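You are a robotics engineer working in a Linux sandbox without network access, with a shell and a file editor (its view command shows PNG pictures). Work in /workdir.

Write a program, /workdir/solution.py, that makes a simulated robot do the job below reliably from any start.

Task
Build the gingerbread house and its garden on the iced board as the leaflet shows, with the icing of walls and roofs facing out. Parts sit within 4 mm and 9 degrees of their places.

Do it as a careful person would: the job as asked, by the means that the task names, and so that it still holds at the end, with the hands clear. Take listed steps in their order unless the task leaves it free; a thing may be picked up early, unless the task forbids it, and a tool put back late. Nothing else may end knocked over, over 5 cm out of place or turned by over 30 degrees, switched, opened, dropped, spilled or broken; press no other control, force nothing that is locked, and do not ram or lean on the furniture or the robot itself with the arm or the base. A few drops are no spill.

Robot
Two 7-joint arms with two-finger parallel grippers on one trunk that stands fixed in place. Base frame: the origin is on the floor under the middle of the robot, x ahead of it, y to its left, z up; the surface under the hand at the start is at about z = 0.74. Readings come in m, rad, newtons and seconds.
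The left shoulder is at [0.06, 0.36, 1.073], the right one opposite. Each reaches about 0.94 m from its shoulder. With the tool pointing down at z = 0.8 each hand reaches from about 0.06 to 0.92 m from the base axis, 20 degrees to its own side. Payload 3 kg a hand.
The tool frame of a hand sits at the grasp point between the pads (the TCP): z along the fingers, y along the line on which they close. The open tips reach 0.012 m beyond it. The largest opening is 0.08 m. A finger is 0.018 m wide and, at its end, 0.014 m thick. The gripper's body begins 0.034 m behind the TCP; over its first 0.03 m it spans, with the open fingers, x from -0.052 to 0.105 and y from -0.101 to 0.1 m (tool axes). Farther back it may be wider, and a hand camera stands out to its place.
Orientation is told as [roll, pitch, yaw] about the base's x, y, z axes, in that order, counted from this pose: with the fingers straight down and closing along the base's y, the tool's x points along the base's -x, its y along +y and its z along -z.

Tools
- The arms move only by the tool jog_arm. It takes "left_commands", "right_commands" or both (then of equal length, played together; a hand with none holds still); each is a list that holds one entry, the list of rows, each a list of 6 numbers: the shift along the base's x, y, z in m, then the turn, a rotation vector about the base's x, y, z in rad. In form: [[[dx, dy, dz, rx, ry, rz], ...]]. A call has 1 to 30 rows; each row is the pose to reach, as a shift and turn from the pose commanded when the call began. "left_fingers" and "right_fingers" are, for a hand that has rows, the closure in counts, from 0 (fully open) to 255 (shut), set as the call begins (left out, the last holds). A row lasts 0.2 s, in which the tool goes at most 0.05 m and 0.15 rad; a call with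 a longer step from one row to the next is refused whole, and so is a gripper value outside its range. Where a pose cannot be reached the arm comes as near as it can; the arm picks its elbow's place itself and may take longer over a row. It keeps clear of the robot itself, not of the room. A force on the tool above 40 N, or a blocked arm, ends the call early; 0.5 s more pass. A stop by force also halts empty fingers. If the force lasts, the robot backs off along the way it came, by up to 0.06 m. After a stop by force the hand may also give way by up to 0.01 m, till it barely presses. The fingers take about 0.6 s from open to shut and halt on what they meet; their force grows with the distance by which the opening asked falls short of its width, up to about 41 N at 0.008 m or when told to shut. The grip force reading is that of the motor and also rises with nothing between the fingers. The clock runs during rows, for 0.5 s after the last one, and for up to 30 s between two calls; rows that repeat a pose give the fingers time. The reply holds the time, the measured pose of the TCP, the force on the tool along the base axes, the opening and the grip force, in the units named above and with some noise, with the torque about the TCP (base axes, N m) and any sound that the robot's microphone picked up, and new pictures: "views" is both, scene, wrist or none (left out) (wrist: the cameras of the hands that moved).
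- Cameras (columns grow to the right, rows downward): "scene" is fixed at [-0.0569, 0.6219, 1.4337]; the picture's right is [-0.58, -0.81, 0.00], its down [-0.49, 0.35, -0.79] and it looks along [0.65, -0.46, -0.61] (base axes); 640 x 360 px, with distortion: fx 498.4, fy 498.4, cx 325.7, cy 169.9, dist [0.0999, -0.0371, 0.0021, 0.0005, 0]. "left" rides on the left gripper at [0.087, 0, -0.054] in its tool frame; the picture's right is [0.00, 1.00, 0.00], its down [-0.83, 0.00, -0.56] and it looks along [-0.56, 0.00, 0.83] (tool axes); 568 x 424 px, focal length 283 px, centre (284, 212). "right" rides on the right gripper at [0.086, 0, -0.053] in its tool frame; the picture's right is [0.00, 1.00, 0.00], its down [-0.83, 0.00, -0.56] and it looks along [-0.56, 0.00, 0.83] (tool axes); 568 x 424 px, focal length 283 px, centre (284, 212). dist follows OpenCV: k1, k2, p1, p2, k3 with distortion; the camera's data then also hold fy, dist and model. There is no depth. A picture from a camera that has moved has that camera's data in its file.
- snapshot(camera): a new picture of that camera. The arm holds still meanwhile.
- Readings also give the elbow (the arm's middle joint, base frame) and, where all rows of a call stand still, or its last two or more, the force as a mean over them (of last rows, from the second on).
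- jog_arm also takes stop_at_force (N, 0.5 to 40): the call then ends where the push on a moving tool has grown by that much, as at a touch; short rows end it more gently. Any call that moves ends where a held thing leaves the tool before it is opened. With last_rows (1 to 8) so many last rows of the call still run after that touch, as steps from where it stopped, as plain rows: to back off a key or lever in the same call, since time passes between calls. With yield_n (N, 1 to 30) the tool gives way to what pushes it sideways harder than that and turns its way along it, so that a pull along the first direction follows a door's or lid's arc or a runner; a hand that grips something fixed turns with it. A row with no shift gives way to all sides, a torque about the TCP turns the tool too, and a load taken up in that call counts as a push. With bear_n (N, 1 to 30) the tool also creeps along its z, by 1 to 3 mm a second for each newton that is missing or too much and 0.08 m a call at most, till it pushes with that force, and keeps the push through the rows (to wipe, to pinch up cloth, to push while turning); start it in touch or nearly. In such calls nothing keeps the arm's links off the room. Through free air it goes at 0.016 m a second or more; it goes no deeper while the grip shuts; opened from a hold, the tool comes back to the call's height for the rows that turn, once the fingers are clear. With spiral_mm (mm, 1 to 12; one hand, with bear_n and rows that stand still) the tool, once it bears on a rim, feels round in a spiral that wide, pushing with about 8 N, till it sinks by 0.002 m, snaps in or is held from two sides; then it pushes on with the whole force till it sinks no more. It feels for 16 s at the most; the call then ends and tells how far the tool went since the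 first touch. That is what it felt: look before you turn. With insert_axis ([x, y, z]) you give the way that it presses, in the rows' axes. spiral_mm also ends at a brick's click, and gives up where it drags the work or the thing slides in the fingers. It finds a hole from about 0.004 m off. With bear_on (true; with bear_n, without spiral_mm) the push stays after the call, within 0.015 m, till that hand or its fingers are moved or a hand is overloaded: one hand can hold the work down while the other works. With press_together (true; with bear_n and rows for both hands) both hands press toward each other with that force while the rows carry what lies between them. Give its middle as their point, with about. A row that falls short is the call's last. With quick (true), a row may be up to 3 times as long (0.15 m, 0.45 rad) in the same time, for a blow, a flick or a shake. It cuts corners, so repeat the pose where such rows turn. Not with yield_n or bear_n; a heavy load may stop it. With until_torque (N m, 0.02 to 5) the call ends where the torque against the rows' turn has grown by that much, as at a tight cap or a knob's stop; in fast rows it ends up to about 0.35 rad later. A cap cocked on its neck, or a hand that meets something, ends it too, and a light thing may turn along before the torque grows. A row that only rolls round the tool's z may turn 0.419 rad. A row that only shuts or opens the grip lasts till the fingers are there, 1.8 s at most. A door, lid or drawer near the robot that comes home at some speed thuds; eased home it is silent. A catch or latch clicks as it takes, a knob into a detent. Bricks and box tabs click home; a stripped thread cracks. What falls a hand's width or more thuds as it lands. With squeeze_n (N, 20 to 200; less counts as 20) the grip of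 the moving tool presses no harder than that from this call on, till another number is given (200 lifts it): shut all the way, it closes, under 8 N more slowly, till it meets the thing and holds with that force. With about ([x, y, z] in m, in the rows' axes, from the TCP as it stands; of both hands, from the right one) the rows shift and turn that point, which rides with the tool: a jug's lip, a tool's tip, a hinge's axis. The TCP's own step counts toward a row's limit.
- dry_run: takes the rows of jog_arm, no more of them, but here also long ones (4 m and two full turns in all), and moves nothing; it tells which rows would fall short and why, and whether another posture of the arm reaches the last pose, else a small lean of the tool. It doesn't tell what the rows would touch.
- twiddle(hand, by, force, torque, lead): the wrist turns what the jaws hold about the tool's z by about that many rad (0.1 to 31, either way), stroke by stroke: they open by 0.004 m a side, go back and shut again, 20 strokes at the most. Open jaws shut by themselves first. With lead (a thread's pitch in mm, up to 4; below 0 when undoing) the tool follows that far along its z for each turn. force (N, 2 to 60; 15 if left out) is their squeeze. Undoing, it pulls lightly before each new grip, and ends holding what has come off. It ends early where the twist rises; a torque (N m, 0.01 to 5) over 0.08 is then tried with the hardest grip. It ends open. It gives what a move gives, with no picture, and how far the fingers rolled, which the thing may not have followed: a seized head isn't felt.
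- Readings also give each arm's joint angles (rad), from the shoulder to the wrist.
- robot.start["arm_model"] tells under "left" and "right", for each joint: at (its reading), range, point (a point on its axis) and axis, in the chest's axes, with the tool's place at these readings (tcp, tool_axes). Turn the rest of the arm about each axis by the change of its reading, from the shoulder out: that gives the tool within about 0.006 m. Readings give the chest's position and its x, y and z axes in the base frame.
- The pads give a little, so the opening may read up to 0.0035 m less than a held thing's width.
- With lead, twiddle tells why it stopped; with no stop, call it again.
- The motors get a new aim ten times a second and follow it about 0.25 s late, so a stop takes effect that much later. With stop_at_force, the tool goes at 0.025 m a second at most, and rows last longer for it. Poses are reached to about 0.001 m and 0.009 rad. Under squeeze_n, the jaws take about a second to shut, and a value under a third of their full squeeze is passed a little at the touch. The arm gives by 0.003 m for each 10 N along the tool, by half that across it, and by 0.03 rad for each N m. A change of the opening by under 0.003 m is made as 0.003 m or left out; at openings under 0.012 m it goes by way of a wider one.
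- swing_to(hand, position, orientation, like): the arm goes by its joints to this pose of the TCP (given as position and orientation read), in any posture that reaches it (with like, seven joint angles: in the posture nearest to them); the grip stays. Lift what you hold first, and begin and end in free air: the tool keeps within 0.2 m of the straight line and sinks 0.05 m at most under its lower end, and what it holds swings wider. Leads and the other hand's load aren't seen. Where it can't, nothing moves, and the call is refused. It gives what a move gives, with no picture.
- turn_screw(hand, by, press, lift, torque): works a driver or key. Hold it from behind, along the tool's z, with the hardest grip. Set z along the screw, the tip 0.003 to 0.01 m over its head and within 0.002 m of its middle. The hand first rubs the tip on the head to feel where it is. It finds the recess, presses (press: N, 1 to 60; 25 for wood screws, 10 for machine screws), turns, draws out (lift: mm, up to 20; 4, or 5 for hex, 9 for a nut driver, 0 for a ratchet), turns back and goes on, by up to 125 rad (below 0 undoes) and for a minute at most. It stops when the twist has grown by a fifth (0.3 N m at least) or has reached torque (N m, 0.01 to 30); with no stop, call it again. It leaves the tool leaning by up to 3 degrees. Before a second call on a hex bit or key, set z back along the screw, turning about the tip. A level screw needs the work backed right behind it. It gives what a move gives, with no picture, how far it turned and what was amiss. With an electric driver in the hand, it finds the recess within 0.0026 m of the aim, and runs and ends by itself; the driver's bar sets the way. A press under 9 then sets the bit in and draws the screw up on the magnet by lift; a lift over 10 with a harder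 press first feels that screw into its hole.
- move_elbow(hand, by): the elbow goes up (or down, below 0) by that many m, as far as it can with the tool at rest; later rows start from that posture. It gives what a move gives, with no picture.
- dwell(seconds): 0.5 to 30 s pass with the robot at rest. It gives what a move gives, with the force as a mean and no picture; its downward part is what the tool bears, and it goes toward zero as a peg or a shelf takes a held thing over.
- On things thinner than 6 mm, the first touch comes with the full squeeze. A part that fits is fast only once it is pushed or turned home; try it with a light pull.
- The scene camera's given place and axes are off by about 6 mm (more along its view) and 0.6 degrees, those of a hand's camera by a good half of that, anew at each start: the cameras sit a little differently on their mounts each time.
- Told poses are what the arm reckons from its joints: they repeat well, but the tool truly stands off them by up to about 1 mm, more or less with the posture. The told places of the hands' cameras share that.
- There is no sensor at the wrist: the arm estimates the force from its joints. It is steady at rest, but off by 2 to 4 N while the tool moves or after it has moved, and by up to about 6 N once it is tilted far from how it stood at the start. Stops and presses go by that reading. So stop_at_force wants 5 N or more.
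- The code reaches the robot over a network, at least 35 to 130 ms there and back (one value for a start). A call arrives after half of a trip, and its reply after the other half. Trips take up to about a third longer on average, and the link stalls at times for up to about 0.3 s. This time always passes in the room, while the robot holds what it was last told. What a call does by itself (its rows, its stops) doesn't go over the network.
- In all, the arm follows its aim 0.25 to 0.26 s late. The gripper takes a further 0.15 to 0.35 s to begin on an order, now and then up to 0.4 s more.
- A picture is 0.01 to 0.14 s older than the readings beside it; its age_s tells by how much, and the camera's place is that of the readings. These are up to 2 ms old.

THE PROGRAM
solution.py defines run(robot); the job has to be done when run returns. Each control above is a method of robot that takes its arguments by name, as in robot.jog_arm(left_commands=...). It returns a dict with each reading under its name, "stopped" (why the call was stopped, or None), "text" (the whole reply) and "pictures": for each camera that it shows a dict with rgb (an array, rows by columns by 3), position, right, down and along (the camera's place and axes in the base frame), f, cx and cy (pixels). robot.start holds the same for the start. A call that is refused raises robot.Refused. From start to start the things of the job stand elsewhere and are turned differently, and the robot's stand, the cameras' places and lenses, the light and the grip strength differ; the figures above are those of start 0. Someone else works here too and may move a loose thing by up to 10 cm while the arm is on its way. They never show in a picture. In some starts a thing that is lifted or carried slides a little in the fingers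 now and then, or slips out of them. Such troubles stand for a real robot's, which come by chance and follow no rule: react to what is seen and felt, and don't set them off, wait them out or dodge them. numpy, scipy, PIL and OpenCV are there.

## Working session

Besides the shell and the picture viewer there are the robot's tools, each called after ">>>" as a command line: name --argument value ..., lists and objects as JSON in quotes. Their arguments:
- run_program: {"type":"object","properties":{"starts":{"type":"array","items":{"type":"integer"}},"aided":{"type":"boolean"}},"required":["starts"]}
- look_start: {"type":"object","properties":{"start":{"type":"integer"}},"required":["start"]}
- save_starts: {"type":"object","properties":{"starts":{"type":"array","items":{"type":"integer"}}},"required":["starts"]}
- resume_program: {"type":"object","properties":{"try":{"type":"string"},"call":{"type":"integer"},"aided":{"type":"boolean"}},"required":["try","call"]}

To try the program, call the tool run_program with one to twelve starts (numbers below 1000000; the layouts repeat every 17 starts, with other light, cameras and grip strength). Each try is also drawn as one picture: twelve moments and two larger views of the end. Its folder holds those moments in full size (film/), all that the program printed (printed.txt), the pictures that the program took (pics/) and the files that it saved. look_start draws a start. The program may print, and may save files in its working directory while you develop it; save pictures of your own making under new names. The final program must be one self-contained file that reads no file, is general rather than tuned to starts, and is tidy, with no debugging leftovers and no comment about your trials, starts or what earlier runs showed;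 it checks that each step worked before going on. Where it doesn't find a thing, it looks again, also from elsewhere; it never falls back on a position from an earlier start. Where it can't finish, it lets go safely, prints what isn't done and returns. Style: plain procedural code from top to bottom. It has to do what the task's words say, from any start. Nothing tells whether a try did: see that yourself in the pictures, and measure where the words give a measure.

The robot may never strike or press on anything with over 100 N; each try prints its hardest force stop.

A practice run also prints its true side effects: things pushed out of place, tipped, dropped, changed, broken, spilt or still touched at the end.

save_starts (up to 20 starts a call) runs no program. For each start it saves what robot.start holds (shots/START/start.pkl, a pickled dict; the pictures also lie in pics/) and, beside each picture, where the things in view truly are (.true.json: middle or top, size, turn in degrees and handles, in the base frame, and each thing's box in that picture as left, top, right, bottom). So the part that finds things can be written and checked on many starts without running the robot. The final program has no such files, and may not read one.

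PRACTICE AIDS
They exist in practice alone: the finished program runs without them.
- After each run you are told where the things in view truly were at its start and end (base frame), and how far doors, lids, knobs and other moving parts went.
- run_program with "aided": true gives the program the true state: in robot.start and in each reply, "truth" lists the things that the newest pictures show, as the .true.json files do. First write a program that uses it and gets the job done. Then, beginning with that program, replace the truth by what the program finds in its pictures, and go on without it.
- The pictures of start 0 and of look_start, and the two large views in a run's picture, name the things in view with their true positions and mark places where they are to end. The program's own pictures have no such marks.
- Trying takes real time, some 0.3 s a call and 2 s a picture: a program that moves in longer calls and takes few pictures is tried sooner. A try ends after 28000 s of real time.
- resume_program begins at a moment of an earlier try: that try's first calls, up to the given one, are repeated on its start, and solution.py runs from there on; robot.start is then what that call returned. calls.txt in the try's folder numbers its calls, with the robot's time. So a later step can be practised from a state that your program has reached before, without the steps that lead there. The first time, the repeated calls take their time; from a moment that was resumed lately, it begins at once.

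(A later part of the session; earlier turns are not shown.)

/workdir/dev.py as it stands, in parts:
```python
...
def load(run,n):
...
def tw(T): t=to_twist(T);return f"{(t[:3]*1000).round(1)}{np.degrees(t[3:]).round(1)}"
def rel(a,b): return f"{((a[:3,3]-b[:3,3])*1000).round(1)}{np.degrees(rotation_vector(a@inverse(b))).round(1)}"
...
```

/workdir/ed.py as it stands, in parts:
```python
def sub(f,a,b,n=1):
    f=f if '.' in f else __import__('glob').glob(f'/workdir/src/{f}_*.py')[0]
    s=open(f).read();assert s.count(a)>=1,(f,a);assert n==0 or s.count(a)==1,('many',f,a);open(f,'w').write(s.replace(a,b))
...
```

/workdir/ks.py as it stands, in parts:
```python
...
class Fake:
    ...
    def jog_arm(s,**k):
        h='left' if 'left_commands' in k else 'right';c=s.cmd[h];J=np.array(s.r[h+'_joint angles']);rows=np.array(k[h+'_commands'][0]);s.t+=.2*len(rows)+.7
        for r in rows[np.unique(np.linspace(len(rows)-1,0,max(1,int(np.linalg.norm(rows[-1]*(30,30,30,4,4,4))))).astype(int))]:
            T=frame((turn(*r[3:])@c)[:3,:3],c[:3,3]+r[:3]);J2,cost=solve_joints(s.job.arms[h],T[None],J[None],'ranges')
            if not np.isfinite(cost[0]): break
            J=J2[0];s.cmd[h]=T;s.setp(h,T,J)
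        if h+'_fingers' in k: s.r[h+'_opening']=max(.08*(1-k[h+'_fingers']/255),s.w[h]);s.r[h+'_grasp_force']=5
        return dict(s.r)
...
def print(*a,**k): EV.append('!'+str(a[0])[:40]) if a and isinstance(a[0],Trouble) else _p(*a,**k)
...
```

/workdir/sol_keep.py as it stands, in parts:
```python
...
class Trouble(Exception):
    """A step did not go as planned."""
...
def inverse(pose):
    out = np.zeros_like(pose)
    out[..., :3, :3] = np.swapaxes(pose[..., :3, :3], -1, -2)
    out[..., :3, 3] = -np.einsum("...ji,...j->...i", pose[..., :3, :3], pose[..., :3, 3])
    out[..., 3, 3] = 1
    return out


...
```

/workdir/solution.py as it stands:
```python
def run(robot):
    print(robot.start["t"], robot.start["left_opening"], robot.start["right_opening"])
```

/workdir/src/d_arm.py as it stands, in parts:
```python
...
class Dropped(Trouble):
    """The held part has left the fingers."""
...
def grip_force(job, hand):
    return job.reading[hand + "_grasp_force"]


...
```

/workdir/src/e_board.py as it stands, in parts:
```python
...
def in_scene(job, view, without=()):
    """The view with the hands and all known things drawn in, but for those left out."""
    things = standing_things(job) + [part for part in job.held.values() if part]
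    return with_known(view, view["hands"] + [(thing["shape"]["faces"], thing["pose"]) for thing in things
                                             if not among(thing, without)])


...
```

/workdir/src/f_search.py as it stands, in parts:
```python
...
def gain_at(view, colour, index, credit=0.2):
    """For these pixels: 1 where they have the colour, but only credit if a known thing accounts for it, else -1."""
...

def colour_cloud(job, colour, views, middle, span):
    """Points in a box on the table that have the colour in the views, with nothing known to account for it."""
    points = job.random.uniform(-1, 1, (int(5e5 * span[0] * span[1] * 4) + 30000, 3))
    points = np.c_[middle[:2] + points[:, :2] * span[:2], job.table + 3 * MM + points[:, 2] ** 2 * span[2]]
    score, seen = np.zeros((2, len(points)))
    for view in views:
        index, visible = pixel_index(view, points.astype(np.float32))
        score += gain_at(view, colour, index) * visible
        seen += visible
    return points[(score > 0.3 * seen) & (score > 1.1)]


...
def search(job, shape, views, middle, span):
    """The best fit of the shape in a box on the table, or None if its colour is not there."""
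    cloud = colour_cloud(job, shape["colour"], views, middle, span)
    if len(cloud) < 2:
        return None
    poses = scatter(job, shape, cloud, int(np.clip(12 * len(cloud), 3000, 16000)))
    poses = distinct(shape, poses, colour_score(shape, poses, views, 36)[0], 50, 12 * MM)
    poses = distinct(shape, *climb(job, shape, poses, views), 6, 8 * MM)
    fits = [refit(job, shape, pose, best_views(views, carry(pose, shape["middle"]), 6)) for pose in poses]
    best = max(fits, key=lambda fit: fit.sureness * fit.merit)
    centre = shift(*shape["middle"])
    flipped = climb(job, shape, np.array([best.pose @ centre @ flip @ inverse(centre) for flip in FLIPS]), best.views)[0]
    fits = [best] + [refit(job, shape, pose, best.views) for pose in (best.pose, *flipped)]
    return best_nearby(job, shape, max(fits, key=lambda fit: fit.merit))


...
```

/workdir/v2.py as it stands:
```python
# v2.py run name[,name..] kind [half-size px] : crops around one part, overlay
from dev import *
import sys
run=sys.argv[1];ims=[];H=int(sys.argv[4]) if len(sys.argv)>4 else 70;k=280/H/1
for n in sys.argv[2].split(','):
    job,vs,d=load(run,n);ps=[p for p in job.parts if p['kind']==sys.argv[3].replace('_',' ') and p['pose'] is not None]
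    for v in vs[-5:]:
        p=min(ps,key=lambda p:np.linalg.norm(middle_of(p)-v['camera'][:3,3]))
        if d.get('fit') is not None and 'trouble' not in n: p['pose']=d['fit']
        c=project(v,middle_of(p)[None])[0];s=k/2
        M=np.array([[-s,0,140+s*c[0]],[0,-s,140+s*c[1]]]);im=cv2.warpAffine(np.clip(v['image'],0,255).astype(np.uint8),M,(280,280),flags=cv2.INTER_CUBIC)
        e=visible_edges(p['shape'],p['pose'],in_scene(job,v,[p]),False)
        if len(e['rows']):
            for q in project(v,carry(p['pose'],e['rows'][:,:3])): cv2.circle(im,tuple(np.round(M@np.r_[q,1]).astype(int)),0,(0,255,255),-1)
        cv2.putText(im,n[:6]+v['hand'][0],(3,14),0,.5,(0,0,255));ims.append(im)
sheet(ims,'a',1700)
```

```bash
cd /workdir
for f in runs/0*/log.txt; do r=$(dirname $f | sed 's/runs\///'); awk -v r=$r '/PLAN/{plan=$0; meet=($0~/MEET/); n=0} / grip s/{g=$0} /opening/{n++; if ($4<0.0075 && (($4<0.0045) || (meet && (n==2 || plan~/c0.0 > MEET/)))) {sub(/^[^P]*PLAN /,"",plan); split(plan,a,"MEET"); t=g; sub(/.*TRUE/,"",t); print r, $1, $4, $6, $8 $9 $10, "|", substr(a[1],1,32), "|", substr(a[2],1,24), "|", substr(t,1,18)}}' $f; done | sed -E 's/ +/ /g' | tail -70
```

```text
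020_start127 [1070 0.0065 [0.4, 0.5] | fence 9s l w40 p[ 30 -11 20] z[ | r w6 p[-32 0 28] z[- | [-1.5 0.1 0.9] y
020_start129 [577 0.0044 [-1.0, 1.7] | door 12s l w6 p[ 0 0 37] z[ 0. | | [0.6 0.1 0.7] yaw-
020_start129 [603 0.0044 [0.3, 1.0] | door 10s l w6 p[ 0 0 37] z[-0. | | [0.6 0.3 0.7] yaw-
020_start129 [628 0.0044 [0.3, 0.7] | door 10s l w6 p[ 0 0 37] z[ 0. | | [0.6 0.3 0.7] yaw-
023_start120 [404 0.006 24.5 [0.1,1.1,1.3] | door 9s r w25 p[0 0 5] z[0. 0. 1 | l w6 p[ 0 0 30] z[-0.0 | [ 1. 0.1 -0.1] y
023_start129 [269 0.0044 20.2 [-1.1,0.6,-1.5] | door 2s l w6 p[-13 0 38] z[-0 | | [-0.4 0.9 0.6] y
027_start139 [266 0.0042 20.8 [-1.3,-0.9,0.1] | door 2s l w6 p[-6 0 38] z[-0.03 | | [-0.2 -0.1 1.2] y
029_start139 [1112 0.0042 19.3 [-5.1,1.3,1.9] | door 2s r w6 p[-6 0 7] z[ 0. | l w6 p[ 6 0 38] z[-0. | [-3.2 -2.1 3.9] y
029_start139 [1155 0.0029 18.0 [2.0,-3.2,0.9] | door 4s l w6 p[12 1 33] z[-0.95 | r w6 p[0 0 2] z[-0.66 | [-2.9 1.4 -2.9] y
029_start139 [1171 0.0032 21.4 [-3.5,0.8,-1.4] | door 1s r w6 p[0 0 2] z[-0. 0. | l w6 p[-6 0 38] z[ 0.1 | [2.8 9.6 2.8] yaw-
029_start139 [1390 0.0032 21.9 [-1.9,1.5,0.0] | door 1s l w6 p[-6 0 38] z[-0.03 | | [1.8 0.4 1.3] yaw-
```

```bash
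cd /workdir; sed -n 1,403p src/d_arm.py
```

```text
# ---------------------------------------------------------------------------------------------------
# The arms: their shape, their reach and their moves
# ---------------------------------------------------------------------------------------------------

FULL_OPENING = 80 * MM
SQUEEZE = 20                      # newtons; gingerbread cracks in a harder grip
TOUCH = 7                         # newtons at which a careful move stops
FINGERS_DOWN = np.diag([-1.0, 1.0, -1.0])
PALM = np.array([[(-23, -103, -50), (23, 103, -33)], [(-35, -106, -105), (35, 106, -50)],
                 [(-53, -23, -94), (-30, 23, -42)], [(66, -24, -64), (105, 24, -41)], [(66, -24, -90), (115, 24, -60)],
                 [(30, -12, -115), (90, 12, -66)], [(-50, -50, -250), (50, 50, -105)]]) * MM
FINGER = np.array([[(-9, 0, -10), (9, 14.5, 10.5)], [(-10.5, 0, -22), (10.5, 21, -10)],
                   [(-10.5, 0, -36), (10.5, 27, -22)]]) * MM
LINK_RADIUS = 68 * MM
UPPER_RADIUS = 115 * MM           # of the upper arm and the shoulder
HANDS_APART = 9 * MM              # what a travelling hand keeps from the other one
OUT_OF_REACH = "out of reach"
ROUTES = [(room * MM, back, rise, draw) for room, back in ((18, 0), (18, 0.06), (8, 0), (8, 0.04))
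          for rise in (0, 0.02, 0.04, 0.06, 0.09, 0.12, 0.16, 0.2, 0.26) for draw in (0, 0.3)]
PARKS = [(0.55, 0.2, 0.3), (0.45, 0.3, 0.34), (0.42, 0.04, 0.3), (0.3, 0.4, 0.38)]
SIDESTEPS = np.array([(0, 0.25, 0.05), (0, 0.15, 0), (0.08, 0.1, 0.05), (-0.1, 0.1, 0.1), (0, 0, 0.1), (0, 0.06, 0)])
BOX_CORNERS = np.indices((2, 2, 2)).reshape(3, -1).T


class Dropped(Trouble):
    """The held part has left the fingers."""


def hand_boxes(opening):
    finger = FINGER + (0, min(opening, FULL_OPENING) / 2, 0)
    return np.concatenate([finger, np.sort(finger * (1, -1, 1), axis=1), PALM])


def box_corners(boxes):
    return boxes[:, BOX_CORNERS, [0, 1, 2]].reshape(-1, 3)


def box_points(boxes, spacing):
    grids = [np.stack(np.meshgrid(*[np.linspace(a, b, int((b - a) / spacing) + 2) for a, b in box.T]), -1)
             for box in boxes]
    return np.vstack([grid[np.isclose(grid[..., None, :], box).any((-1, -2))] for grid, box in zip(grids, boxes)])


def tool_pose(job, hand):
    rotation = Rotation.from_euler("xyz", job.reading[hand + "_orientation"]).as_matrix()
    return frame(rotation @ FINGERS_DOWN, job.reading[hand + "_position"] + job.bias[hand])


def grip_force(job, hand):
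    return job.reading[hand + "_grasp_force"]


def joint_angles(job, hand):
    return np.array(job.reading[hand + "_joint angles"])


def plain_posture(joints):
    """The same posture of the arm, with the shoulder turned back if it has swung over."""
    if abs(joints[2]) < np.pi / 2:
        return joints
    return np.r_[joints[0] - np.pi * np.sign(joints[0]), -joints[1], joints[2] - np.pi * np.sign(joints[2]), joints[3:]]


def forward(arm, joints):
    """For rows of joint angles: the tool's poses, and a point on each joint's axis with that axis."""
    moved = np.tile(np.eye(4), (len(joints), 1, 1))
    points, axes = np.zeros((2, len(joints), 7, 3))
    for k, (point, axis) in enumerate(zip(arm["points"], arm["axes"])):
        points[:, k] = moved[:, :3, :3] @ point + moved[:, :3, 3]
        axes[:, k] = moved[:, :3, :3] @ axis
        angle = (joints[:, k] - arm["at"][k])[:, None, None]
        cross = np.cross(np.eye(3), axis)
        step = np.tile(np.eye(4), (len(joints), 1, 1))
        step[:, :3, :3] += np.sin(angle) * cross + (1 - np.cos(angle)) * (cross @ cross)
        step[:, :3, 3] = point - step[:, :3, :3] @ point
        moved = moved @ step
    return moved @ arm["tool"], points, axes


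def read_arm(start, hand):
    model = start["arm_model"][hand]
    chest = frame(np.array(start["chest axes"]).T, start["chest position"])
    ranges = np.array(model["range"])
    limits = ranges + (0.1, -0.1)
    limits[3, 0], limits[5, 0] = 0.66, 0.2     # short of the stretched elbow and the stretched wrist
    return dict(at=np.array(model["at"]), limits=limits, ranges=ranges, points=carry(chest, np.array(model["point"])),
                axes=unit(np.array(model["axis"]) @ chest[:3, :3].T),
                tool=chest @ frame(Rotation.from_matrix(np.array(model["tool_axes"]).T).as_matrix(), model["tcp"]))


def solve_joints(arm, poses, joints=None, bounds="limits"):
    """Joint angles for each of the poses, and a cost of that posture: infinite where there is none."""
    low, high = arm[bounds].T
    if not len(poses):
        return np.zeros((0, 7)), np.zeros(0)
    if joints is None:
        wrist = poses[:, :3, 3] - 0.2 * poses[:, :3, 2] - arm["points"][0]
        swing = -np.arctan2(wrist[:, 1], wrist[:, 0])
        upright = poses[:, :3, :3] @ FINGERS_DOWN
        roll = np.arctan2(upright[:, 1, 0] - upright[:, 0, 1], upright[:, 0, 0] + upright[:, 1, 1]) + swing
        middle = (low[6] + high[6]) / 2
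        joints = np.tile([0, 0.4, 0, 1.8, 0, 1.0, 0], (len(poses), 1))
        joints[:, 0], joints[:, 6] = swing, (roll - middle + np.pi) % (2 * np.pi) - np.pi + middle
    joints = np.clip(joints, low, high)
    ease = np.array([1, 1, 0.25, 1, 1, 1, 1])
    solved, active = np.zeros(len(poses), bool), np.arange(len(poses))
    for _ in range(30):
        tools, points, axes = forward(arm, joints[active])
        miss = np.c_[(poses[active, :3, 3] - tools[:, :3, 3]) * 3, rotation_vector(poses[active] @ inverse(tools))]
        done = np.linalg.norm(miss, axis=1) < 0.003
        solved[active[done]] = True
        effect = np.concatenate([np.cross(axes, tools[:, None, :3, 3] - points) * 3, axes], 2)[~done]
        active, miss = active[~done], miss[~done]
        if not len(active):
            break
        weighted = effect * ease[:, None]
        step = (weighted @ np.linalg.solve(np.swapaxes(effect, 1, 2) @ weighted + 0.002 * np.eye(6),
                                           miss[..., None]))[..., 0]
        step /= np.maximum(np.abs(step).max(1, keepdims=True) / 0.4, 1)
        joints[active] = np.clip(joints[active] + step, low, high)
    room = np.minimum(joints - low, high - joints)
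    cost = np.sum(np.maximum(1 - room / 0.4, 0) ** 2, 1) + 0.15 * (joints[:, 2] ** 2 + joints[:, 4] ** 2)
    return joints, np.where(solved, cost, np.inf)


def link_balls(arm, joints):
    """For rows of joint angles, the middles of balls that cover the forearm and the wrist."""
    _, points, _ = forward(arm, joints)
    forearm = [points[:, 3] + (points[:, 5] - points[:, 3]) * share for share in np.linspace(0, 1, 6)]
    return np.stack(forearm + [points[:, 6]], 1)


def surroundings(job, without=(), other_than=None):
    """What a hand has to keep clear of: points with a margin each, and the big flat things.

    Where the hand is named, that includes the other arm. While a part is missing, it includes all the room
    in which that part could stand."""
    things = [thing for thing in standing_things(job) if not among(thing, without)]
    groups = [(carry(thing["pose"], thing["shape"]["skin"]), thing.get("margin", 0)) for thing in things]
    if other_than:
        other = OTHER[other_than]
        groups += hand_points(tool_pose(job, other), job.reading[other + "_opening"], HANDS_APART)
        forearm = link_balls(job.arms[other], joint_angles(job, other)[None])[0]
        groups += [(forearm, LINK_RADIUS), (np.linspace(job.arms[other]["points"][1], forearm[0], 4)[:3], UPPER_RADIUS)]
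        if job.held[other]:
            groups.append((carry(job.held[other]["pose"], job.held[other]["shape"]["skin"]), 3 * MM))
    floor = job.table + UNSEEN_HEIGHT * bool(missing_parts(job))
    return gather(floor, groups, [thing for thing in things if thing["shape"]["radius"] > 0.15])


@cache
def hand_skin(millimetres):
    """Points on the fingers and points on the palm, for an opening in whole millimetres."""
    boxes = hand_boxes(millimetres * MM)
    return box_points(boxes[:6], 7 * MM), box_points(boxes[6:], 18 * MM)


def hand_points(pose, opening, margin=2 * MM):
    fingers, palm = hand_skin(round(opening / MM))
    return [(carry(pose, fingers), margin), (carry(pose, palm), margin + 10 * MM)]


def gather(table, groups, slabs=()):
    groups = [(np.full((1, 3), -9.0), 0)] + groups
    return SimpleNamespace(points=np.vstack([points for points, _ in groups]), table=table, slabs=slabs,
                           margins=np.concatenate([np.full(len(points), margin) for points, margin in groups]))


def boxes_clearance(around, pose, boxes, horizon=25 * MM):
    """How far the boxes, given in the frame of the pose, stay from the surroundings, up to the horizon."""
    local = pose[:3, :3].T @ around.points.T - (pose[:3, 3] @ pose[:3, :3])[:, None]
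    beyond = np.maximum(boxes[:, 0].min(0)[:, None] - local, local - boxes[:, 1].max(0)[:, None])
    near = np.flatnonzero(beyond.max(0) < horizon + around.margins)
    corners = carry(pose, box_corners(boxes))
    gaps = [horizon, corners[:, 2].min() - around.table]
    gaps += [box_distance(slab["shape"]["box"][None], carry(inverse(slab["pose"]), corners)).min()
             - slab.get("margin", 0) for slab in around.slabs]
    if len(near):
        gaps.append((box_distance(boxes, local[:, near].T) - around.margins[near]).min())
    return min(gaps)


def links_clearance(around, balls):
    gaps = np.linalg.norm(around.points[::4, None] - balls[-3:], axis=2).min(1) - around.margins[::4]
    wide = around.margins >= LINK_RADIUS
    arms = np.linalg.norm(around.points[wide, None] - balls, axis=2).min(initial=1) - LINK_RADIUS
    return min(gaps.min(), arms, balls[:, 2].min() - around.table) - LINK_RADIUS


def setbacks_at(job, hand, tools, radius):
    """For each pose of the tool, how often things have gone wrong with the hand about there."""
    return sum((np.abs(tools - tool)[:, :3] < (0.35, 0.35, 0.35, radius)).all((1, 2)) for tool in job.setbacks[hand])


def rows_to(job, hand, poses):
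    """The poses as rows of a call: shifts and turns from the pose that the hand was last sent to."""
    rows = np.c_[poses[:, :3, 3] - job.aim[hand][:3, 3], rotation_vector(poses @ inverse(job.aim[hand]))]
    for last, row in zip(rows, rows[1:]):
        long_way = row[3:] - 2 * np.pi * unit(row[3:])
        if np.linalg.norm(long_way - last[3:]) < np.linalg.norm(row[3:] - last[3:]):
            row[3:] = long_way
    return rows


def blend(a, b, share):
    rotation = turn(*rotation_vector(b @ inverse(a)) * share) @ a
    return frame(rotation[:3, :3], a[:3, 3] + (b[:3, 3] - a[:3, 3]) * share)


def subdivide(start, poses, step, swing):
    """A path from the start through the poses, in steps no longer than step that turn no more than swing."""
    path = []
    for a, b in zip([start] + list(poses), poses):
        distance, angle = gap_between(a, b)
        count = int(max(distance / step, angle / swing)) + 1
        path += [blend(a, b, (k + 1) / count) for k in range(count)]


def jog(job, hand, poses, **options):
    """One call of jog_arm. Keeps track of where the hand was sent, and of what it holds."""
    options[hand + "_commands"] = [rows_to(job, hand, poses).tolist()]
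    try:
        job.reading = job.robot.jog_arm(squeeze_n=SQUEEZE, **options)
    except job.robot.Refused as refusal:
        raise Blocked(f"a move of the {hand} hand was refused: {refusal}") from None
    now, stopped = tool_pose(job, hand), job.reading["stopped"]
    lag = np.r_[poses[-1][:3, 3] - now[:3, 3], rotation_vector(poses[-1] @ inverse(now))]
    bounds = np.repeat([0.6 * MM, 0.006], 3)
    lag = np.zeros(6) if stopped else np.clip(lag, -bounds, bounds)
    job.aim[hand] = frame((turn(*lag[3:]) @ now)[:3, :3], now[:3, 3] + lag[:3])
    part = job.held[hand]
    if part:
        part["pose"] = shifted(now @ job.in_hand[hand], job.sag[hand])
        if "left the tool" in str(stopped) or job.reading[hand + "_opening"] < 2 * MM or grip_force(job, hand) < 0.7:
            job.held[hand] = None
            raise Dropped(f"the {part['kind']} slipped out of the {hand} hand")
    return stopped


def follow(job, hand, poses, step, **options):
    """Moves the hand through the poses. Gives why it was stopped, if it was."""
    path = subdivide(job.aim[hand], poses, step, 0.11)
    while len(path):
        turned = np.linalg.norm(rows_to(job, hand, path[:30])[:, 3:], axis=1)
        count = np.argmax(turned > 2.2) if turned.max() > 2.2 else 30
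        stopped = jog(job, hand, path[:count], **options)
        if stopped:
            return stopped
        if (np.array(gap_between(job.aim[hand], path[:count][-1])) > (4 * MM, 0.03)).any():
            return OUT_OF_REACH
        path = path[count:]
    return None


def set_opening(job, hand, opening):
    """Opens the fingers that far, or shuts them on what lies between them, and waits till they are there."""
    counts = int(round(255 * (1 - np.clip(opening / FULL_OPENING, 0, 1))))
    jog(job, hand, job.aim[hand][None], **{hand + "_fingers": counts})
    for _ in range(4):
        before = job.reading[hand + "_opening"]
        if opening and abs(before - opening) < 1.5 * MM:
            break
        jog(job, hand, job.aim[hand][None])
        if abs(job.reading[hand + "_opening"] - before) < 0.4 * MM:
            break
    return job.reading[hand + "_opening"]


def robot_agrees(job, hand, path):
    """Asks the robot whether it can take the hand along the path."""
    picks = np.unique(np.linspace(len(path) - 1, 0, 30).round().astype(int))
    try:
        reply = job.robot.dry_run(**{hand + "_commands": [rows_to(job, hand, path)[picks].tolist()]})
    except job.robot.Refused:
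        return False
    return "fall short" not in reply["text"]


def path_is_clear(job, hand, path, seeds, around, opening, room):
    """Whether the hand, its arm and its load keep that much room along the path. They may have less at its ends."""
    joints, cost = solve_joints(job.arms[hand], path, seeds, "ranges")
    if not np.isfinite(cost[2:]).all():
        return False
    balls, boxes, part = link_balls(job.arms[hand], joints), hand_boxes(opening), job.held[hand]
    tests = [lambda k: boxes_clearance(around, path[k], boxes), lambda k: links_clearance(around, balls[k])]
    if part:
        tests.append(lambda k: boxes_clearance(around, path[k] @ job.in_hand[hand], part["shape"]["box"][None]))
    along = np.r_[0, np.cumsum(np.linalg.norm(np.diff(path[:, :3, 3], axis=0), axis=1))]
    growth = 300 * room ** 2
    for test in tests:
        needed = np.minimum(test(0) + growth * along, test(-1) + growth * (along[-1] - along))
        needed = np.minimum(needed - 1 * MM, room)
        if test(-1) < -1 * MM or any(test(k) < needed[k] for k in np.argsort(np.abs(along - along[-1] / 2))):
            return False
    return True


def find_route(job, hand, goal, around, opening):
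    """Stretches that take the hand to the goal: straight if that is free, else back, up, across and down."""
    arm, start = job.arms[hand], job.aim[hand]
    target, cost = solve_joints(arm, goal[None])
    if not np.isfinite(cost[0]):
        return None
    now = plain_posture(joint_angles(job, hand))
    count = int(max(np.abs(target - now).max() / 0.1, gap_between(start, goal)[0] / 0.02)) + 2
    shares = np.linspace(0, 1, count + 1)[1:]
    joints = now + (target - now) * shares[:, None]
    across = forward(arm, joints)[0]
    across[-1] = goal
    lowest, asked = min(start[2, 3], goal[2, 3]), 0
    for room, back, rise, draw in ROUTES:
        backs = [pose @ shift(z=-back) for pose in (start, goal)]
        ends = [shifted(pose, max(lowest + rise - pose[2, 3], 0) * (UP + draw * unit(arm["points"][0] - pose[:3, 3])))
                for pose in backs]
        across[:, :3, 3] = ends[0][:3, 3] + (ends[1][:3, 3] - ends[0][:3, 3]) * shares[:, None]
        across[:, :3, 3] += np.outer(np.sin(np.pi * shares), unit(arm["points"][0] - across[count // 2, :3, 3])) * draw / 5
        stretches = [subdivide(start, [backs[0], ends[0]], 15 * MM, 1), across,
                     subdivide(ends[1], [backs[1], goal], 15 * MM, 1)]
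        path = np.concatenate([start[None], *stretches])
        seeds = np.concatenate([np.tile(now, (len(stretches[0]) + 1, 1)), joints, np.tile(target, (len(stretches[2]), 1))])
        if asked < 8 and path_is_clear(job, hand, path, seeds, around, opening, room):
            asked += 1
            if robot_agrees(job, hand, path):
                thinned = across[np.unique(np.linspace(count - 1, 0, max(count // 2, 1)).round().astype(int))]
                return [backs[:1], ends[:1], list(thinned), backs[1:], [goal]]
    return None


def try_travel(job, hand, goal, opening=None):
    """Takes the hand to the goal by a clear route, if there is one. Empty fingers narrow before, or widen after."""
    now = job.reading[hand + "_opening"]
    opening = now if opening is None else opening
    route = find_route(job, hand, goal, surroundings(job, other_than=hand), min(now, opening))
    if route is None:
        return False
    if opening < now - 1 * MM:
        set_opening(job, hand, opening)
    for stretch in route:
        if gap_between(job.aim[hand], stretch[-1])[0] > 1.5 * MM or gap_between(job.aim[hand], stretch[-1])[1] > 0.015:
            stopped = follow(job, hand, stretch, 30 * MM if job.held[hand] else 45 * MM)
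            if stopped == OUT_OF_REACH:
                raise Blocked(f"the {hand} hand falls short on its way")
            if stopped:
                job.doubts.append(np.r_[job.aim[hand][:2, 3], job.table + 0.03])
                raise Trouble(f"the {hand} hand was stopped on its way: {stopped}")
    if opening > now + 1 * MM:
        set_opening(job, hand, opening)
    return True


def park(job, hand):
    """Takes the hand to its own side, well above the table. A load stays over the table, and low."""
    shoulder = job.arms[hand]["points"][0]
    goals = [frame(FINGERS_DOWN, (shoulder[0] + ahead, shoulder[1] + SIDE[hand] * out, job.table + height))
             for ahead, out, height in PARKS]
    if job.held[hand]:
        goals = [frame(rotation, carry(job.board["pose"], np.array([-0.05, SIDE[hand] * out, 0.2])))
                 for rotation in (job.aim[hand][:3, :3], FINGERS_DOWN) for out in (0.2, 0.3)]
    for _ in range(3):
        if any(gap_between(job.aim[hand], goal)[0] < 5 * MM or try_travel(job, hand, goal) for goal in goals):
            if not job.held[hand] and is_twisted(job, hand):
                untwist(job, hand)
            return True
        if not step_aside(job, hand):
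            break
    return False


def step_aside(job, hand):
    """Draws the hand straight toward its own side, without turning it. Gives whether there was room for that."""
    around, opening = surroundings(job, other_than=hand), job.reading[hand + "_opening"]
    for way in SIDESTEPS * (1, SIDE[hand], 1):
        path = subdivide(job.aim[hand], [job.aim[hand], shifted(job.aim[hand], way)], 15 * MM, 1)
        seeds = np.tile(joint_angles(job, hand), (len(path), 1))
        if path_is_clear(job, hand, path, seeds, around, opening, 8 * MM) and robot_agrees(job, hand, path):
            return not follow(job, hand, path[-1:], 30 * MM)
    return False


def is_twisted(job, hand):
    return np.abs(joint_angles(job, hand)[[0, 2, 4]]).max() > 2


def untwist(job, hand):
    """Brings the parked arm back to its usual posture."""
    usual = solve_joints(job.arms[hand], job.aim[hand][None])[0][0]
    try:
        job.reading = job.robot.swing_to(hand=hand, position=list(job.reading[hand + "_position"]),
                                         orientation=list(job.reading[hand + "_orientation"]), like=usual.tolist())
    except job.robot.Refused:
        return
    job.aim[hand] = tool_pose(job, hand)


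def travel(job, hand, goal, opening=None):
    """Takes the hand to the goal. The other hand makes way if it has to."""
    if try_travel(job, hand, goal, opening):
        return
    if not job.held[OTHER[hand]] and park(job, OTHER[hand]) and try_travel(job, hand, goal, opening):
        return
    if not (park(job, hand) and try_travel(job, hand, goal, opening)):
        raise Blocked(f"the {hand} hand finds no way")
```

```bash
cd /workdir; export OMP_NUM_THREADS=1 OPENBLAS_NUM_THREADS=1; ls runs/029_start139 | grep "d11[45]"; cat > t71.py <<'E'
from dev import *
job,vs,d=load('029_start139','1151_held')
j2,_,d2=load('029_start139','1159')
a,b=job.aim['right'],j2.aim['right']
print(rel(b,a), (b[:3,3]-a[:3,3]).tolist(), a[:3,:3].round(4).tolist())
p=job.held['left'];print('right grip in door',tw(inverse(p['pose'])@b),'left',tw(inverse(p['pose'])@job.aim['left']))
print((inverse(p['pose'])@b).round(3));print((inverse(p['pose'])@job.aim['left']).round(3))
print(b[:3,:3].T@np.array([-2.9,1.4,-2.9]))
E
python t71.py; python v2.py 029_start139 1151_held,1167_held door 60
```

```text
d1151_grip.pkl
d1151_held.pkl
d1159_plan.pkl
[-36.3  18.1 -37.1][-0.1 -0.  -0.2] [-0.036267396507364213, 0.018112275783997045, -0.0371094519828421] [[0.7146, -0.2388, -0.6575], [-0.0153, -0.945, 0.3266], [-0.6993, -0.2233, -0.679]]
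right grip in door [0. 0. 2.][ -0.   0. 180.] left [11.4  0.4 33.2][  -0.2 -107.8   -0.1]
[[-1.    -0.    -0.     0.   ]
 [-0.    -1.    -0.     0.   ]
 [ 0.     0.     1.     0.002]
 [ 0.     0.     0.     1.   ]]
[[-0.307  0.003 -0.952  0.011]
 [ 0.001  1.     0.002  0.   ]
 [ 0.952 -0.    -0.307  0.033]
 [ 0.     0.     0.     1.   ]]
[-0.072  0.02   4.333]
```

View /workdir/pics/a.png

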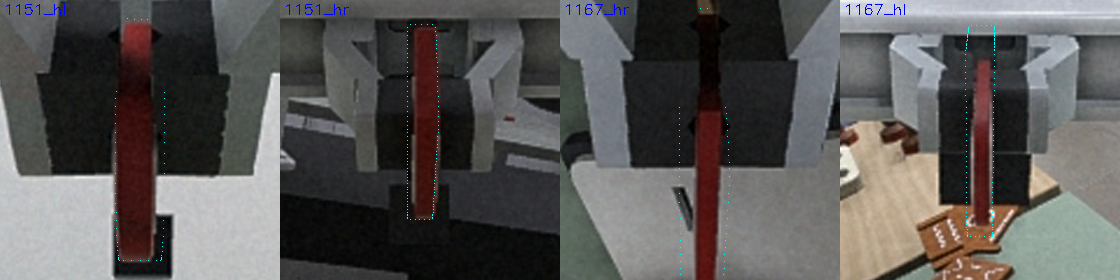

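```bash
cd /workdir; cat > x_ho.py <<'E'
import numpy as np
DEEP=0.0;COUNTS=[247];SQ=20
def show(n,r): print(n,round(r['t'],1),'L',r['left_opening'],r['left_grasp_force'],r['left_ft_force'],r['left_moment'],'R',r['right_opening'],r['right_grasp_force'],r['right_ft_force'],r['right_moment'],r['stopped'])
def run(robot):
    show('start',robot.start)
    d=np.array([-0.036267,0.018112,-0.037109]);d=d*(1+DEEP/0.055)
    rows=[list(d*k/14)+[0,0,0] for k in range(1,15)]
    r=robot.jog_arm(right_commands=[rows],squeeze_n=20,stop_at_force=7);show('in',r)
    z=[[[0,0,0,0,0,0]]]
    for c in COUNTS:
        r=robot.jog_arm(right_commands=z,right_fingers=c,squeeze_n=SQ);show(f'close {c}',r)
        r=robot.jog_arm(right_commands=z,squeeze_n=SQ);show('wait',r)
    r=robot.jog_arm(left_commands=z,left_fingers=198,squeeze_n=20);show('open',r)
    r=robot.jog_arm(left_commands=z,squeeze_n=20);show('wait',r)
E
cp x_ho.py solution.py
```

```text
(no output)
```

>>> resume_program --try "runs/029_start139" --call 1151

```text
start 139: the program ran to its end; ended at 2615 s after 5 calls; force stops 0; side effects: gb door broken; gb door is still touched; picture: runs/032_start139/film.png
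truly, at the start (base frame, m): gingerbread side wall middle [0.78, 0.245, 0.781], turned -90.0 degrees; gingerbread side wall middle [0.78, -0.245, 0.781], turned -90.0 degrees; gingerbread door gable middle [0.855, 0.245, 0.796], turned -90.0 degrees; gingerbread window gable middle [0.855, -0.245, 0.796], turned -90.0 degrees; gingerbread roof middle [0.579, 0.332, 0.75], turned 1.0 degrees; gingerbread roof middle [0.649, -0.55, 0.75], turned 121.0 degrees; gingerbread ridge middle [0.71, 0.245, 0.763], turned -90.0 degrees; gingerbread chimney middle [0.917, 0.288, 0.76], turned 94.0 degrees; gingerbread door middle [0.64, -0.41, 0.769], turned -90.0 degrees; tall fir foot middle [0.78, 0.385, 0.788], turned -90.0 degrees; tall fir tip middle [0.855, 0.385, 0.79], turned -90.0 degrees; short fir foot middle [0.78, -0.385, 0.776], turned -90.0 degrees; short fir tip middle [0.855, -0.385, 0.777], turned -90.0 degrees; gingerbread fence middle [0.71, -0.22, 0.764], turned -90.0 degrees; gingerbread fence middle [0.71, -0.33, 0.764], turned -90.0 degrees; gumdrop middle [0.687, 0.438, 0.752], turned 65.0 degrees
truly, at the end (base frame, m): gingerbread side wall middle [0.76, 0.032, 0.791], turned 180.0 degrees; gingerbread side wall middle [0.76, -0.033, 0.791], turned 0.0 degrees; gingerbread door gable middle [0.716, 0.0, 0.814], turned -90.0 degrees; gingerbread window gable middle [0.586, -0.649, 0.743], turned 86.0 degrees; gingerbread roof middle [0.579, 0.332, 0.75], turned 1.0 degrees; gingerbread roof middle [0.651, -0.547, 0.75], turned 119.0 degrees; gingerbread ridge middle [0.71, 0.245, 0.763], turned -90.0 degrees; gingerbread chimney middle [0.917, 0.288, 0.76], turned 94.0 degrees; gingerbread door middle [0.616, -0.305, 0.887], turned 179.0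 degrees; tall fir foot middle [0.78, 0.385, 0.788], turned -90.0 degrees; tall fir tip middle [0.855, 0.385, 0.79], turned -90.0 degrees; short fir foot middle [0.78, -0.385, 0.776], turned -90.0 degrees; short fir tip middle [0.855, -0.385, 0.777], turned -90.0 degrees; gingerbread fence middle [0.677, -0.261, 0.743], turned -91.0 degrees; gingerbread fence middle [0.71, -0.33, 0.764], turned -90.0 degrees; gumdrop middle [0.687, 0.438, 0.752], turned 65.0 degrees
start 2606.2 L 0.0043 19.7 [-2.3, 0.8, -2.1] [-0.06, -0.27, 0.34] R 0.0169 0.0 [0.0, -4.4, 0.7] [0.42, -0.3, -0.19] None
in 2609.7 L 0.0043 19.7 [-1.4, 0.2, -1.2] [-0.01, -0.15, 0.33] R 0.0169 0.1 [0.4, -3.6, 0.7] [0.59, -0.22, -0.16] None
close 247 2612.4 L 0.0029 20.5 [-0.9, 0.5, -0.7] [-0.02, -0.07, 0.32] R 0.0033 4.8 [0.7, -3.7, 0.7] [0.58, -0.28, -0.19] None
wait 2613.2 L 0.0029 20.9 [-1.0, 0.5, -0.7] [-0.02, -0.09, 0.33] R 0.0033 4.4 [0.5, -3.6, 0.7] [0.57, -0.28, -0.18] None
open 2614.3 L 0.0178 0.2 [-0.9, 0.6, -0.4] [-0.01, -0.07, 0.32] R 0.0034 5.8 [0.6, -3.7, 0.7] [0.58, -0.27, -0.15] None
wait 2615.1 L 0.0178 0.1 [-0.9, 0.7, -0.6] [-0.02, -0.09, 0.31] R 0.0034 5.2 [0.6, -3.8, 0.8] [0.58, -0.28, -0.16] None
```

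```bash
cd /workdir; python - <<'E'
s=open('x_ho.py').read()
s=s.replace("    for c in COUNTS:","    r=robot.jog_arm(left_commands=z,left_fingers=LOOSE,squeeze_n=20);show('loosen',r)\n    r=robot.jog_arm(left_commands=z,squeeze_n=20);show('wait',r)\n    for c in COUNTS:").replace("COUNTS=[247]","COUNTS=[255];LOOSE=244")
open('x_ho.py','w').write(s)
E
cp x_ho.py solution.py
```

```text
(no output)
```

>>> resume_program --try "runs/029_start139" --call 1151

```text
start 139: the program ran to its end; ended at 2616 s after 7 calls; force stops 0; side effects: gb door is still touched; picture: runs/033_start139/film.png
truly, at the start (base frame, m): gingerbread side wall middle [0.78, 0.245, 0.781], turned -90.0 degrees; gingerbread side wall middle [0.78, -0.245, 0.781], turned -90.0 degrees; gingerbread door gable middle [0.855, 0.245, 0.796], turned -90.0 degrees; gingerbread window gable middle [0.855, -0.245, 0.796], turned -90.0 degrees; gingerbread roof middle [0.579, 0.332, 0.75], turned 1.0 degrees; gingerbread roof middle [0.649, -0.55, 0.75], turned 121.0 degrees; gingerbread ridge middle [0.71, 0.245, 0.763], turned -90.0 degrees; gingerbread chimney middle [0.917, 0.288, 0.76], turned 94.0 degrees; gingerbread door middle [0.64, -0.41, 0.769], turned -90.0 degrees; tall fir foot middle [0.78, 0.385, 0.788], turned -90.0 degrees; tall fir tip middle [0.855, 0.385, 0.79], turned -90.0 degrees; short fir foot middle [0.78, -0.385, 0.776], turned -90.0 degrees; short fir tip middle [0.855, -0.385, 0.777], turned -90.0 degrees; gingerbread fence middle [0.71, -0.22, 0.764], turned -90.0 degrees; gingerbread fence middle [0.71, -0.33, 0.764], turned -90.0 degrees; gumdrop middle [0.687, 0.438, 0.752], turned 65.0 degrees
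truly, at the end (base frame, m): gingerbread side wall middle [0.76, 0.032, 0.791], turned 180.0 degrees; gingerbread side wall middle [0.76, -0.033, 0.791], turned 0.0 degrees; gingerbread door gable middle [0.716, 0.0, 0.814], turned -90.0 degrees; gingerbread window gable middle [0.586, -0.649, 0.743], turned 86.0 degrees; gingerbread roof middle [0.579, 0.332, 0.75], turned 1.0 degrees; gingerbread roof middle [0.651, -0.547, 0.75], turned 119.0 degrees; gingerbread ridge middle [0.71, 0.245, 0.763], turned -90.0 degrees; gingerbread chimney middle [0.917, 0.288, 0.76], turned 94.0 degrees; gingerbread door middle [0.616, -0.306, 0.887], turned 179.0 degrees; tall fir foot middle [0.78, 0.385, 0.788], turned -90.0 degrees; tall fir tip middle [0.855, 0.385, 0.79], turned -90.0 degrees; short fir foot middle [0.78, -0.385, 0.776], turned -90.0 degrees; short fir tip middle [0.855, -0.385, 0.777], turned -90.0 degrees; gingerbread fence middle [0.677, -0.261, 0.743], turned -91.0 degrees; gingerbread fence middle [0.71, -0.33, 0.764], turned -90.0 degrees; gumdrop middle [0.687, 0.438, 0.752], turned 65.0 degrees
start 2606.2 L 0.0043 19.7 [-2.3, 0.8, -2.1] [-0.06, -0.27, 0.34] R 0.0169 0.0 [0.0, -4.4, 0.7] [0.42, -0.3, -0.19] None
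in 2609.7 L 0.0043 19.7 [-1.6, 0.3, -2.0] [-0.04, -0.22, 0.35] R 0.0169 0.1 [-0.1, -3.5, 0.4] [0.57, -0.28, -0.19] None
loosen 2611.0 L 0.0046 6.6 [-1.4, 0.4, -1.8] [-0.06, -0.2, 0.34] R 0.0169 0.0 [0.1, -3.9, 0.4] [0.59, -0.27, -0.21] None
wait 2611.8 L 0.0046 6.0 [-1.8, 0.4, -1.9] [-0.05, -0.21, 0.36] R 0.0169 0.0 [0.0, -3.8, 0.5] [0.59, -0.28, -0.2] None
close 255 2613.3 L 0.0046 5.4 [-1.9, -0.6, -1.1] [-0.03, -0.12, 0.23] R 0.0043 18.1 [0.7, -2.0, 1.2] [0.59, -0.26, -0.23] None
wait 2614.1 L 0.0046 5.7 [-2.3, -1.0, -1.1] [-0.03, -0.14, 0.23] R 0.0043 18.1 [0.8, -1.6, 1.2] [0.6, -0.26, -0.24] None
open 2615.2 L 0.0175 0.1 [-1.6, 1.1, -1.7] [-0.1, -0.21, 0.27] R 0.0043 18.0 [0.1, -4.3, 0.7] [0.57, -0.28, -0.23] None
wait 2616.0 L 0.0175 0.0 [-1.3, 1.0, -1.8] [-0.1, -0.2, 0.28] R 0.0043 17.7 [0.1, -4.2, 0.7] [0.57, -0.28, -0.22] None
```

```bash
cd /workdir; export OMP_NUM_THREADS=1 OPENBLAS_NUM_THREADS=1
cat > t72.py <<'E'
import glob,re,pickle
for f in sorted(glob.glob('runs/0*/log.txt')):
    for l in open(f):
        m=re.match(r'\[(\d+) .*TROUBLE the (.*) slipped out of the (\w+)',l)
        if m:
            g=glob.glob(f.replace('log.txt',f'd{int(m[1]):04d}_trouble.pkl'))
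            if g:
                r=pickle.load(open(g[0],'rb'))['reading'];h=m[3]
                t=[(x['centre'],x['tilt']) for x in r.get('truth') or [] if m[2].split()[-1] in x['name'] and m[2].split()[0] in x['name']]
                print(f[5:17],m[1],m[2],r[h+'_opening'],r[h+'_grasp_force'],r[h+'_position'],str(r['stopped'])[:20],[k for k in r if 'sound' in k], re.findall(r'[^\n]*(?:thud|sound|crack)[^\n]*',r['text'])[:1])
E
python t72.py | cut -c1-230
```

```text
018_start104 236 door 0.0 0.0 [0.5172, -0.1975, 0.8262] stopped in row 12 (l [] []
019_start121 323 roof 0.0123 0.0 [0.489, -0.2022, 0.7875] stopped in row 7 (le [] []
019_start121 487 chimney 0.0316 0.0 [0.8917, 0.4002, 0.8422] stopped in row 2 (le [] []
019_start121 668 tall fir tip 0.0274 0.1 [0.6437, 0.3238, 0.9048] stopped in row 13 (l [] []
019_start134 638 yellow gumdrop 0.0099 0.1 [0.6311, 0.4295, 0.809] stopped in row 6 (le [] []
019_start134 686 yellow gumdrop 0.0 15.4 [0.5965, 0.3653, 0.8137] stopped in row 6 (le [] []
019_start134 1327 yellow gumdrop 0.006 0.1 [0.6201, 0.4114, 0.7859] stopped in row 6 (le [] []
019_start134 1552 yellow gumdrop 0.0133 0.1 [0.6342, 0.4882, 0.7772] stopped in row 26 (l [] []
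020_start123 422 roof 0.0 16.8 [0.5598, 0.5675, 0.9513] stopped in row 3 (le [] ['heard: thud']
020_start127 955 fence 0.0 14.4 [0.745, -0.345, 0.8042] stopped in row 11 (r [] []
023_start120 201 door 0.0 1.5 [0.5712, -0.2001, 0.8678] stopped in row 12 (r [] []
023_start120 246 door 0.0468 1.4 [0.578, -0.1746, 0.7662] stopped in row 3 (le [] []
023_start127 204 door 0.0 15.9 [0.5306, -0.301, 0.8384] stopped in row 5 (le [] []
023_start129 855 fence 0.0025 0.0 [0.5595, -0.335, 0.8023] stopped in row 7 (ri [] []
025_start131 522 tall fir tip 0.0335 0.1 [0.706, 0.3656, 0.8904] stopped in row 9 (le [] []
029_start139 233 window gable 0.0003 0.0 [0.8358, -0.2443, 0.8615] stopped in row 6 (ri [] []
029_start139 280 window gable 0.0612 0.0 [0.7922, -0.2647, 0.8247] stopped in row 3 (ri [] []
029_start139 326 window gable 0.0611 0.0 [0.7901, -0.2635, 0.825] stopped in row 4 (ri [] []
029_start139 372 window gable 0.0615 0.1 [0.77, -0.2667, 0.8288] stopped in row 3 (ri [] []
029_start139 418 window gable 0.0613 0.0 [0.7509, -0.1651, 0.8338] stopped in row 7 (ri [] []
029_start139 460 window gable 0.0564 18.0 [0.7126, -0.1778, 0.7677] stopped in row 1 (ri [] []
029_start139 504 window gable 0.0579 0.1 [0.6389, -0.1828, 0.8579] stopped in row 21 (r [] []
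029_start139 727 window gable 0.0666 1.6 [0.6347, -0.1679, 0.7897] stopped in row 7 (le [] []
029_start139 855 window gable 0.0585 3.5 [0.643, -0.0976, 0.9096] stopped in row 19 (r [] []
029_start139 1057 door 0.0004 0.1 [0.6402, -0.2883, 0.8221] stopped in row 8 (ri [] []
029_start139 1936 yellow gumdrop 0.013 0.1 [0.5828, 0.3346, 0.8351] stopped in row 10 (l [] []
```

```bash
cd /workdir; cat x_dry.py; cat build.py; cat cfg.py; cat ed.py; cat src/a_geometry.py | sed -n 1,290p | grep -n "^def \|^[A-Z_]* =" ; sed -n 120,209p src/e_board.py | grep -n "^def "
```

```text
import pickle
np.set_printoptions(suppress=True,linewidth=170,precision=2)
def restore(robot,f):
    d=pickle.load(open(f,'rb'))
    job=SimpleNamespace(robot=robot,random=np.random.default_rng(1),watching=None,overview=[],doubts=[],**{k:d[k] for k in('reading','table','in_hand','width','mount','balance','lens','arms','aim','setbacks','offset','bias','sag')})
    job.parts=[dict(kind=k,shape=SHAPES[k],pose=T) for k,T in d['parts']];job.held={h:job.parts[i[0]] if i else None for h,i in d['held'].items()}
    job.board=dict(shape=BOARD,pose=d['board']);job.leaflet=dict(shape=LEAFLET,pose=d['leaflet'],margin=3*MM);job.fixtures=[job.leaflet,job.board]
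    for T,b in d['racks']: job.fixtures.append(dict(shape=rack_shape(b[0,0]/MM,b[1,0]/MM),pose=T))
    return job,d
def run(robot):
    job,d=restore(robot,'/workdir/runs/020_start129/d0268_trouble.pkl')
    for h in HANDS:
        J=joint_angles(job,h);print(h,job.aim[h][:3,3],job.aim[h][:3,2],job.aim[h][:3,0],J,forward(job.arms[h],J[None])[1][0,[3,5,6]].ravel())
    for h in HANDS:
        for name,dl in (('up',(0,0,1)),('back',(-1,0,0)),('fwd',(1,0,0)),('+y',(0,1,0)),('-y',(0,-1,0))):
            rows=[list(np.array(dl)*k*.02)+[0,0,0] for k in range(1,11)]
            print(h,name,robot.dry_run(**{h+'_commands':[rows]})['text'][:230])
import glob,sys
s=''.join(open(f).read().rstrip('\n')+'\n\n\n' for f in sorted(glob.glob('/workdir/src/*.py'))).rstrip('\n')+'\n'
for t in sys.argv[1:]: s+='\n\n'+open(t).read()
compile(s,'solution.py','exec');open('/workdir/solution.py','w').write(s);print(len(s.splitlines()),'lines')
CAP=4500
def sub(f,a,b,n=1):
    f=f if '.' in f else __import__('glob').glob(f'/workdir/src/{f}_*.py')[0]
    s=open(f).read();assert s.count(a)>=1,(f,a);assert n==0 or s.count(a)==1,('many',f,a);open(f,'w').write(s.replace(a,b))
def redef(f,name,text):
    import re
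    f=f if '.' in f else __import__('glob').glob(f'/workdir/src/{f}_*.py')[0]
    s=open(f).read();m=re.search(r'^def '+name+r'\(.*?(?=^\S|\Z)',s,re.S|re.M) 
    i=s.index('def '+name+'(') if s.startswith('def '+name+'(') else s.index('\ndef '+name+'(')+1
    m=re.search(r'\n\n\n(?=\S)|\Z',s[i:]);j=i+m.start()
    rest=s[j:] if text.strip() else s[j:].lstrip('\n')
    open(f,'w').write((s[:i]+text.strip('\n')+rest).rstrip('\n')+'\n')
20:MM = 0.001
21:DEG = np.pi / 180
22:HANDS = ("left", "right")
23:OTHER = {"left": "right", "right": "left"}
24:SIDE = {"left": 1, "right": -1}
25:UP = np.array([0.0, 0.0, 1.0])
36:def among(thing, things):
44:def frame(rotation=None, position=(0, 0, 0)):
52:def shift(x=0.0, y=0.0, z=0.0):
56:def turn(x=0.0, y=0.0, z=0.0):
61:def inverse(pose):
69:def carry(pose, points):
74:def unit(vectors):
78:def shifted(poses, offset):
85:def rotation_vector(pose):
89:def heading_of(pose):
93:def from_twist(twist):
97:def to_twist(pose):
101:def gap_between(a, b):
110:GRID = 0.25 * MM
111:LYING = turn(x=90 * DEG)          # places a prism so that its y runs upward
114:def rectangle(x0, x1, z0, z1):
118:def polygon(radius, corners, x=0.0, z=0.0):
123:def mirrored(half):
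128:def prism(rings, y0, y1, colour="", place=np.eye(4), taper=1.0):
147:def block(x0, x1, y0, y1, z0, z1, colour=""):
151:def outline_distance(solid, points):
162:def distance_from(shape, pose, points):
174:def hides(shape, pose, eye, points, short=0.0):
193:def prism_edges(solid, spacing):
214:def prism_faces(solid):
230:def face_points(face, spacing):
243:def make_shape(solids, spacing=1.3 * MM, **extra):
258:def squashed(shape, grip, share):
271:def is_round(shape):
275:def box_faces(box):
285:def box_distance(boxes, points):
9:def calibrate(job, views, things, reaches):
51:def tie_tool_to_camera(job, hand, views):
61:def find_board(job):
```

```bash
cd /workdir; export OMP_NUM_THREADS=1 OPENBLAS_NUM_THREADS=1; cat > e22.py <<'E'
from ed import *
sub('f','''def colour_cloud(job, colour, views, middle, span):
    """Points in a box on the table that have the colour in the views, with nothing known to account for it."""
''','''def colour_cloud(job, shape, views, middle, span):
    """Points in a box on the table that have the shape's colour in the views, with nothing known to account for it.

    A view in which a white cap or knob could hide that colour has no say."""
''')
sub('f','''        score += gain_at(view, colour, index) * visible
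        seen += visible
''','''        gain = gain_at(view, shape["colour"], index)
        if "white" in shape["surface_colours"]:
            visible &= (gain > 0) | (gain_at(view, "white", index) < 0.6)
        score += gain * visible
        seen += visible
''')
sub('f','colour_cloud(job, shape["colour"], views','colour_cloud(job, shape, views')
sub('d','''        if "left the tool" in str(stopped) or job.reading[hand + "_opening"] < 2 * MM or grip_force(job, hand) < 0.7:
            job.held[hand] = None
            raise Dropped(f"the {part['kind']} slipped out of the {hand} hand")
''','''        if job.reading[hand + "_opening"] < 2 * MM or grip_force(job, hand) < 0.7:
            job.held[hand] = None
            raise Dropped(f"the {part['kind']} slipped out of the {hand} hand")
        if "left the tool" in str(stopped):
            raise Trouble(f"the {part['kind']} has swung in the {hand} hand")
''')
E
python e22.py; cat > t73.py <<'E'
from dev import *
for n in ('0421','0491','0460'):
    job,vs,d=load('029_start138',n);seen=[in_scene(job,v) for v in vs]
    P=d.get('point',job.board['pose'][:3,3]);sp=np.array([.16,.16,.16]) if 'point' in d else np.array([.3,.7,.1])
    t=time.time();c=colour_cloud(job,SHAPES['chimney'],seen,P,sp);f=search(job,SHAPES['chimney'],seen,P,sp);print(n,len(c),f and (f.sureness,tw(f.pose)),time.time()-t)
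E
python t73.py; grep -n "let_go\|set_opening" src/*.py | cut -c1-140
```

```text
0421 158 (np.float64(0.5982307562662844), '[484.2 436.4 738.9][-0.3 -0.6 70.6]') 1.2029333114624023
0491 142 (np.float64(0.6464167044117424), '[485.2 436.2 738.6][-1.6 -1.6 70.9]') 1.1054153442382812
0460 241 (np.float64(0.5110115622615325), '[484.5 435.7 738.8][-0.5  0.  70.1]') 1.466775894165039
src/d_arm.py:258:def set_opening(job, hand, opening):
src/d_arm.py:340:        set_opening(job, hand, opening)
src/d_arm.py:350:        set_opening(job, hand, opening)
src/j_work.py:148:        return set_opening(job, hand, 0)
src/j_work.py:152:            set_opening(job, hand, opening + 7 * MM)
src/j_work.py:153:        set_opening(job, hand, opening)
src/j_work.py:175:        set_opening(job, hand, hold.width + SPARE)
src/j_work.py:221:        let_go(job, hand, RELEASE)
src/j_work.py:225:def let_go(job, hand, spare):
src/j_work.py:228:    set_opening(job, hand, job.width[hand] + spare)
src/j_work.py:240:    let_go(job, hand, SPARE)
src/j_work.py:253:    let_go(job, giver, SPARE)
src/j_work.py:291:            let_go(job, hand, SPARE if roomy else RELEASE)
```

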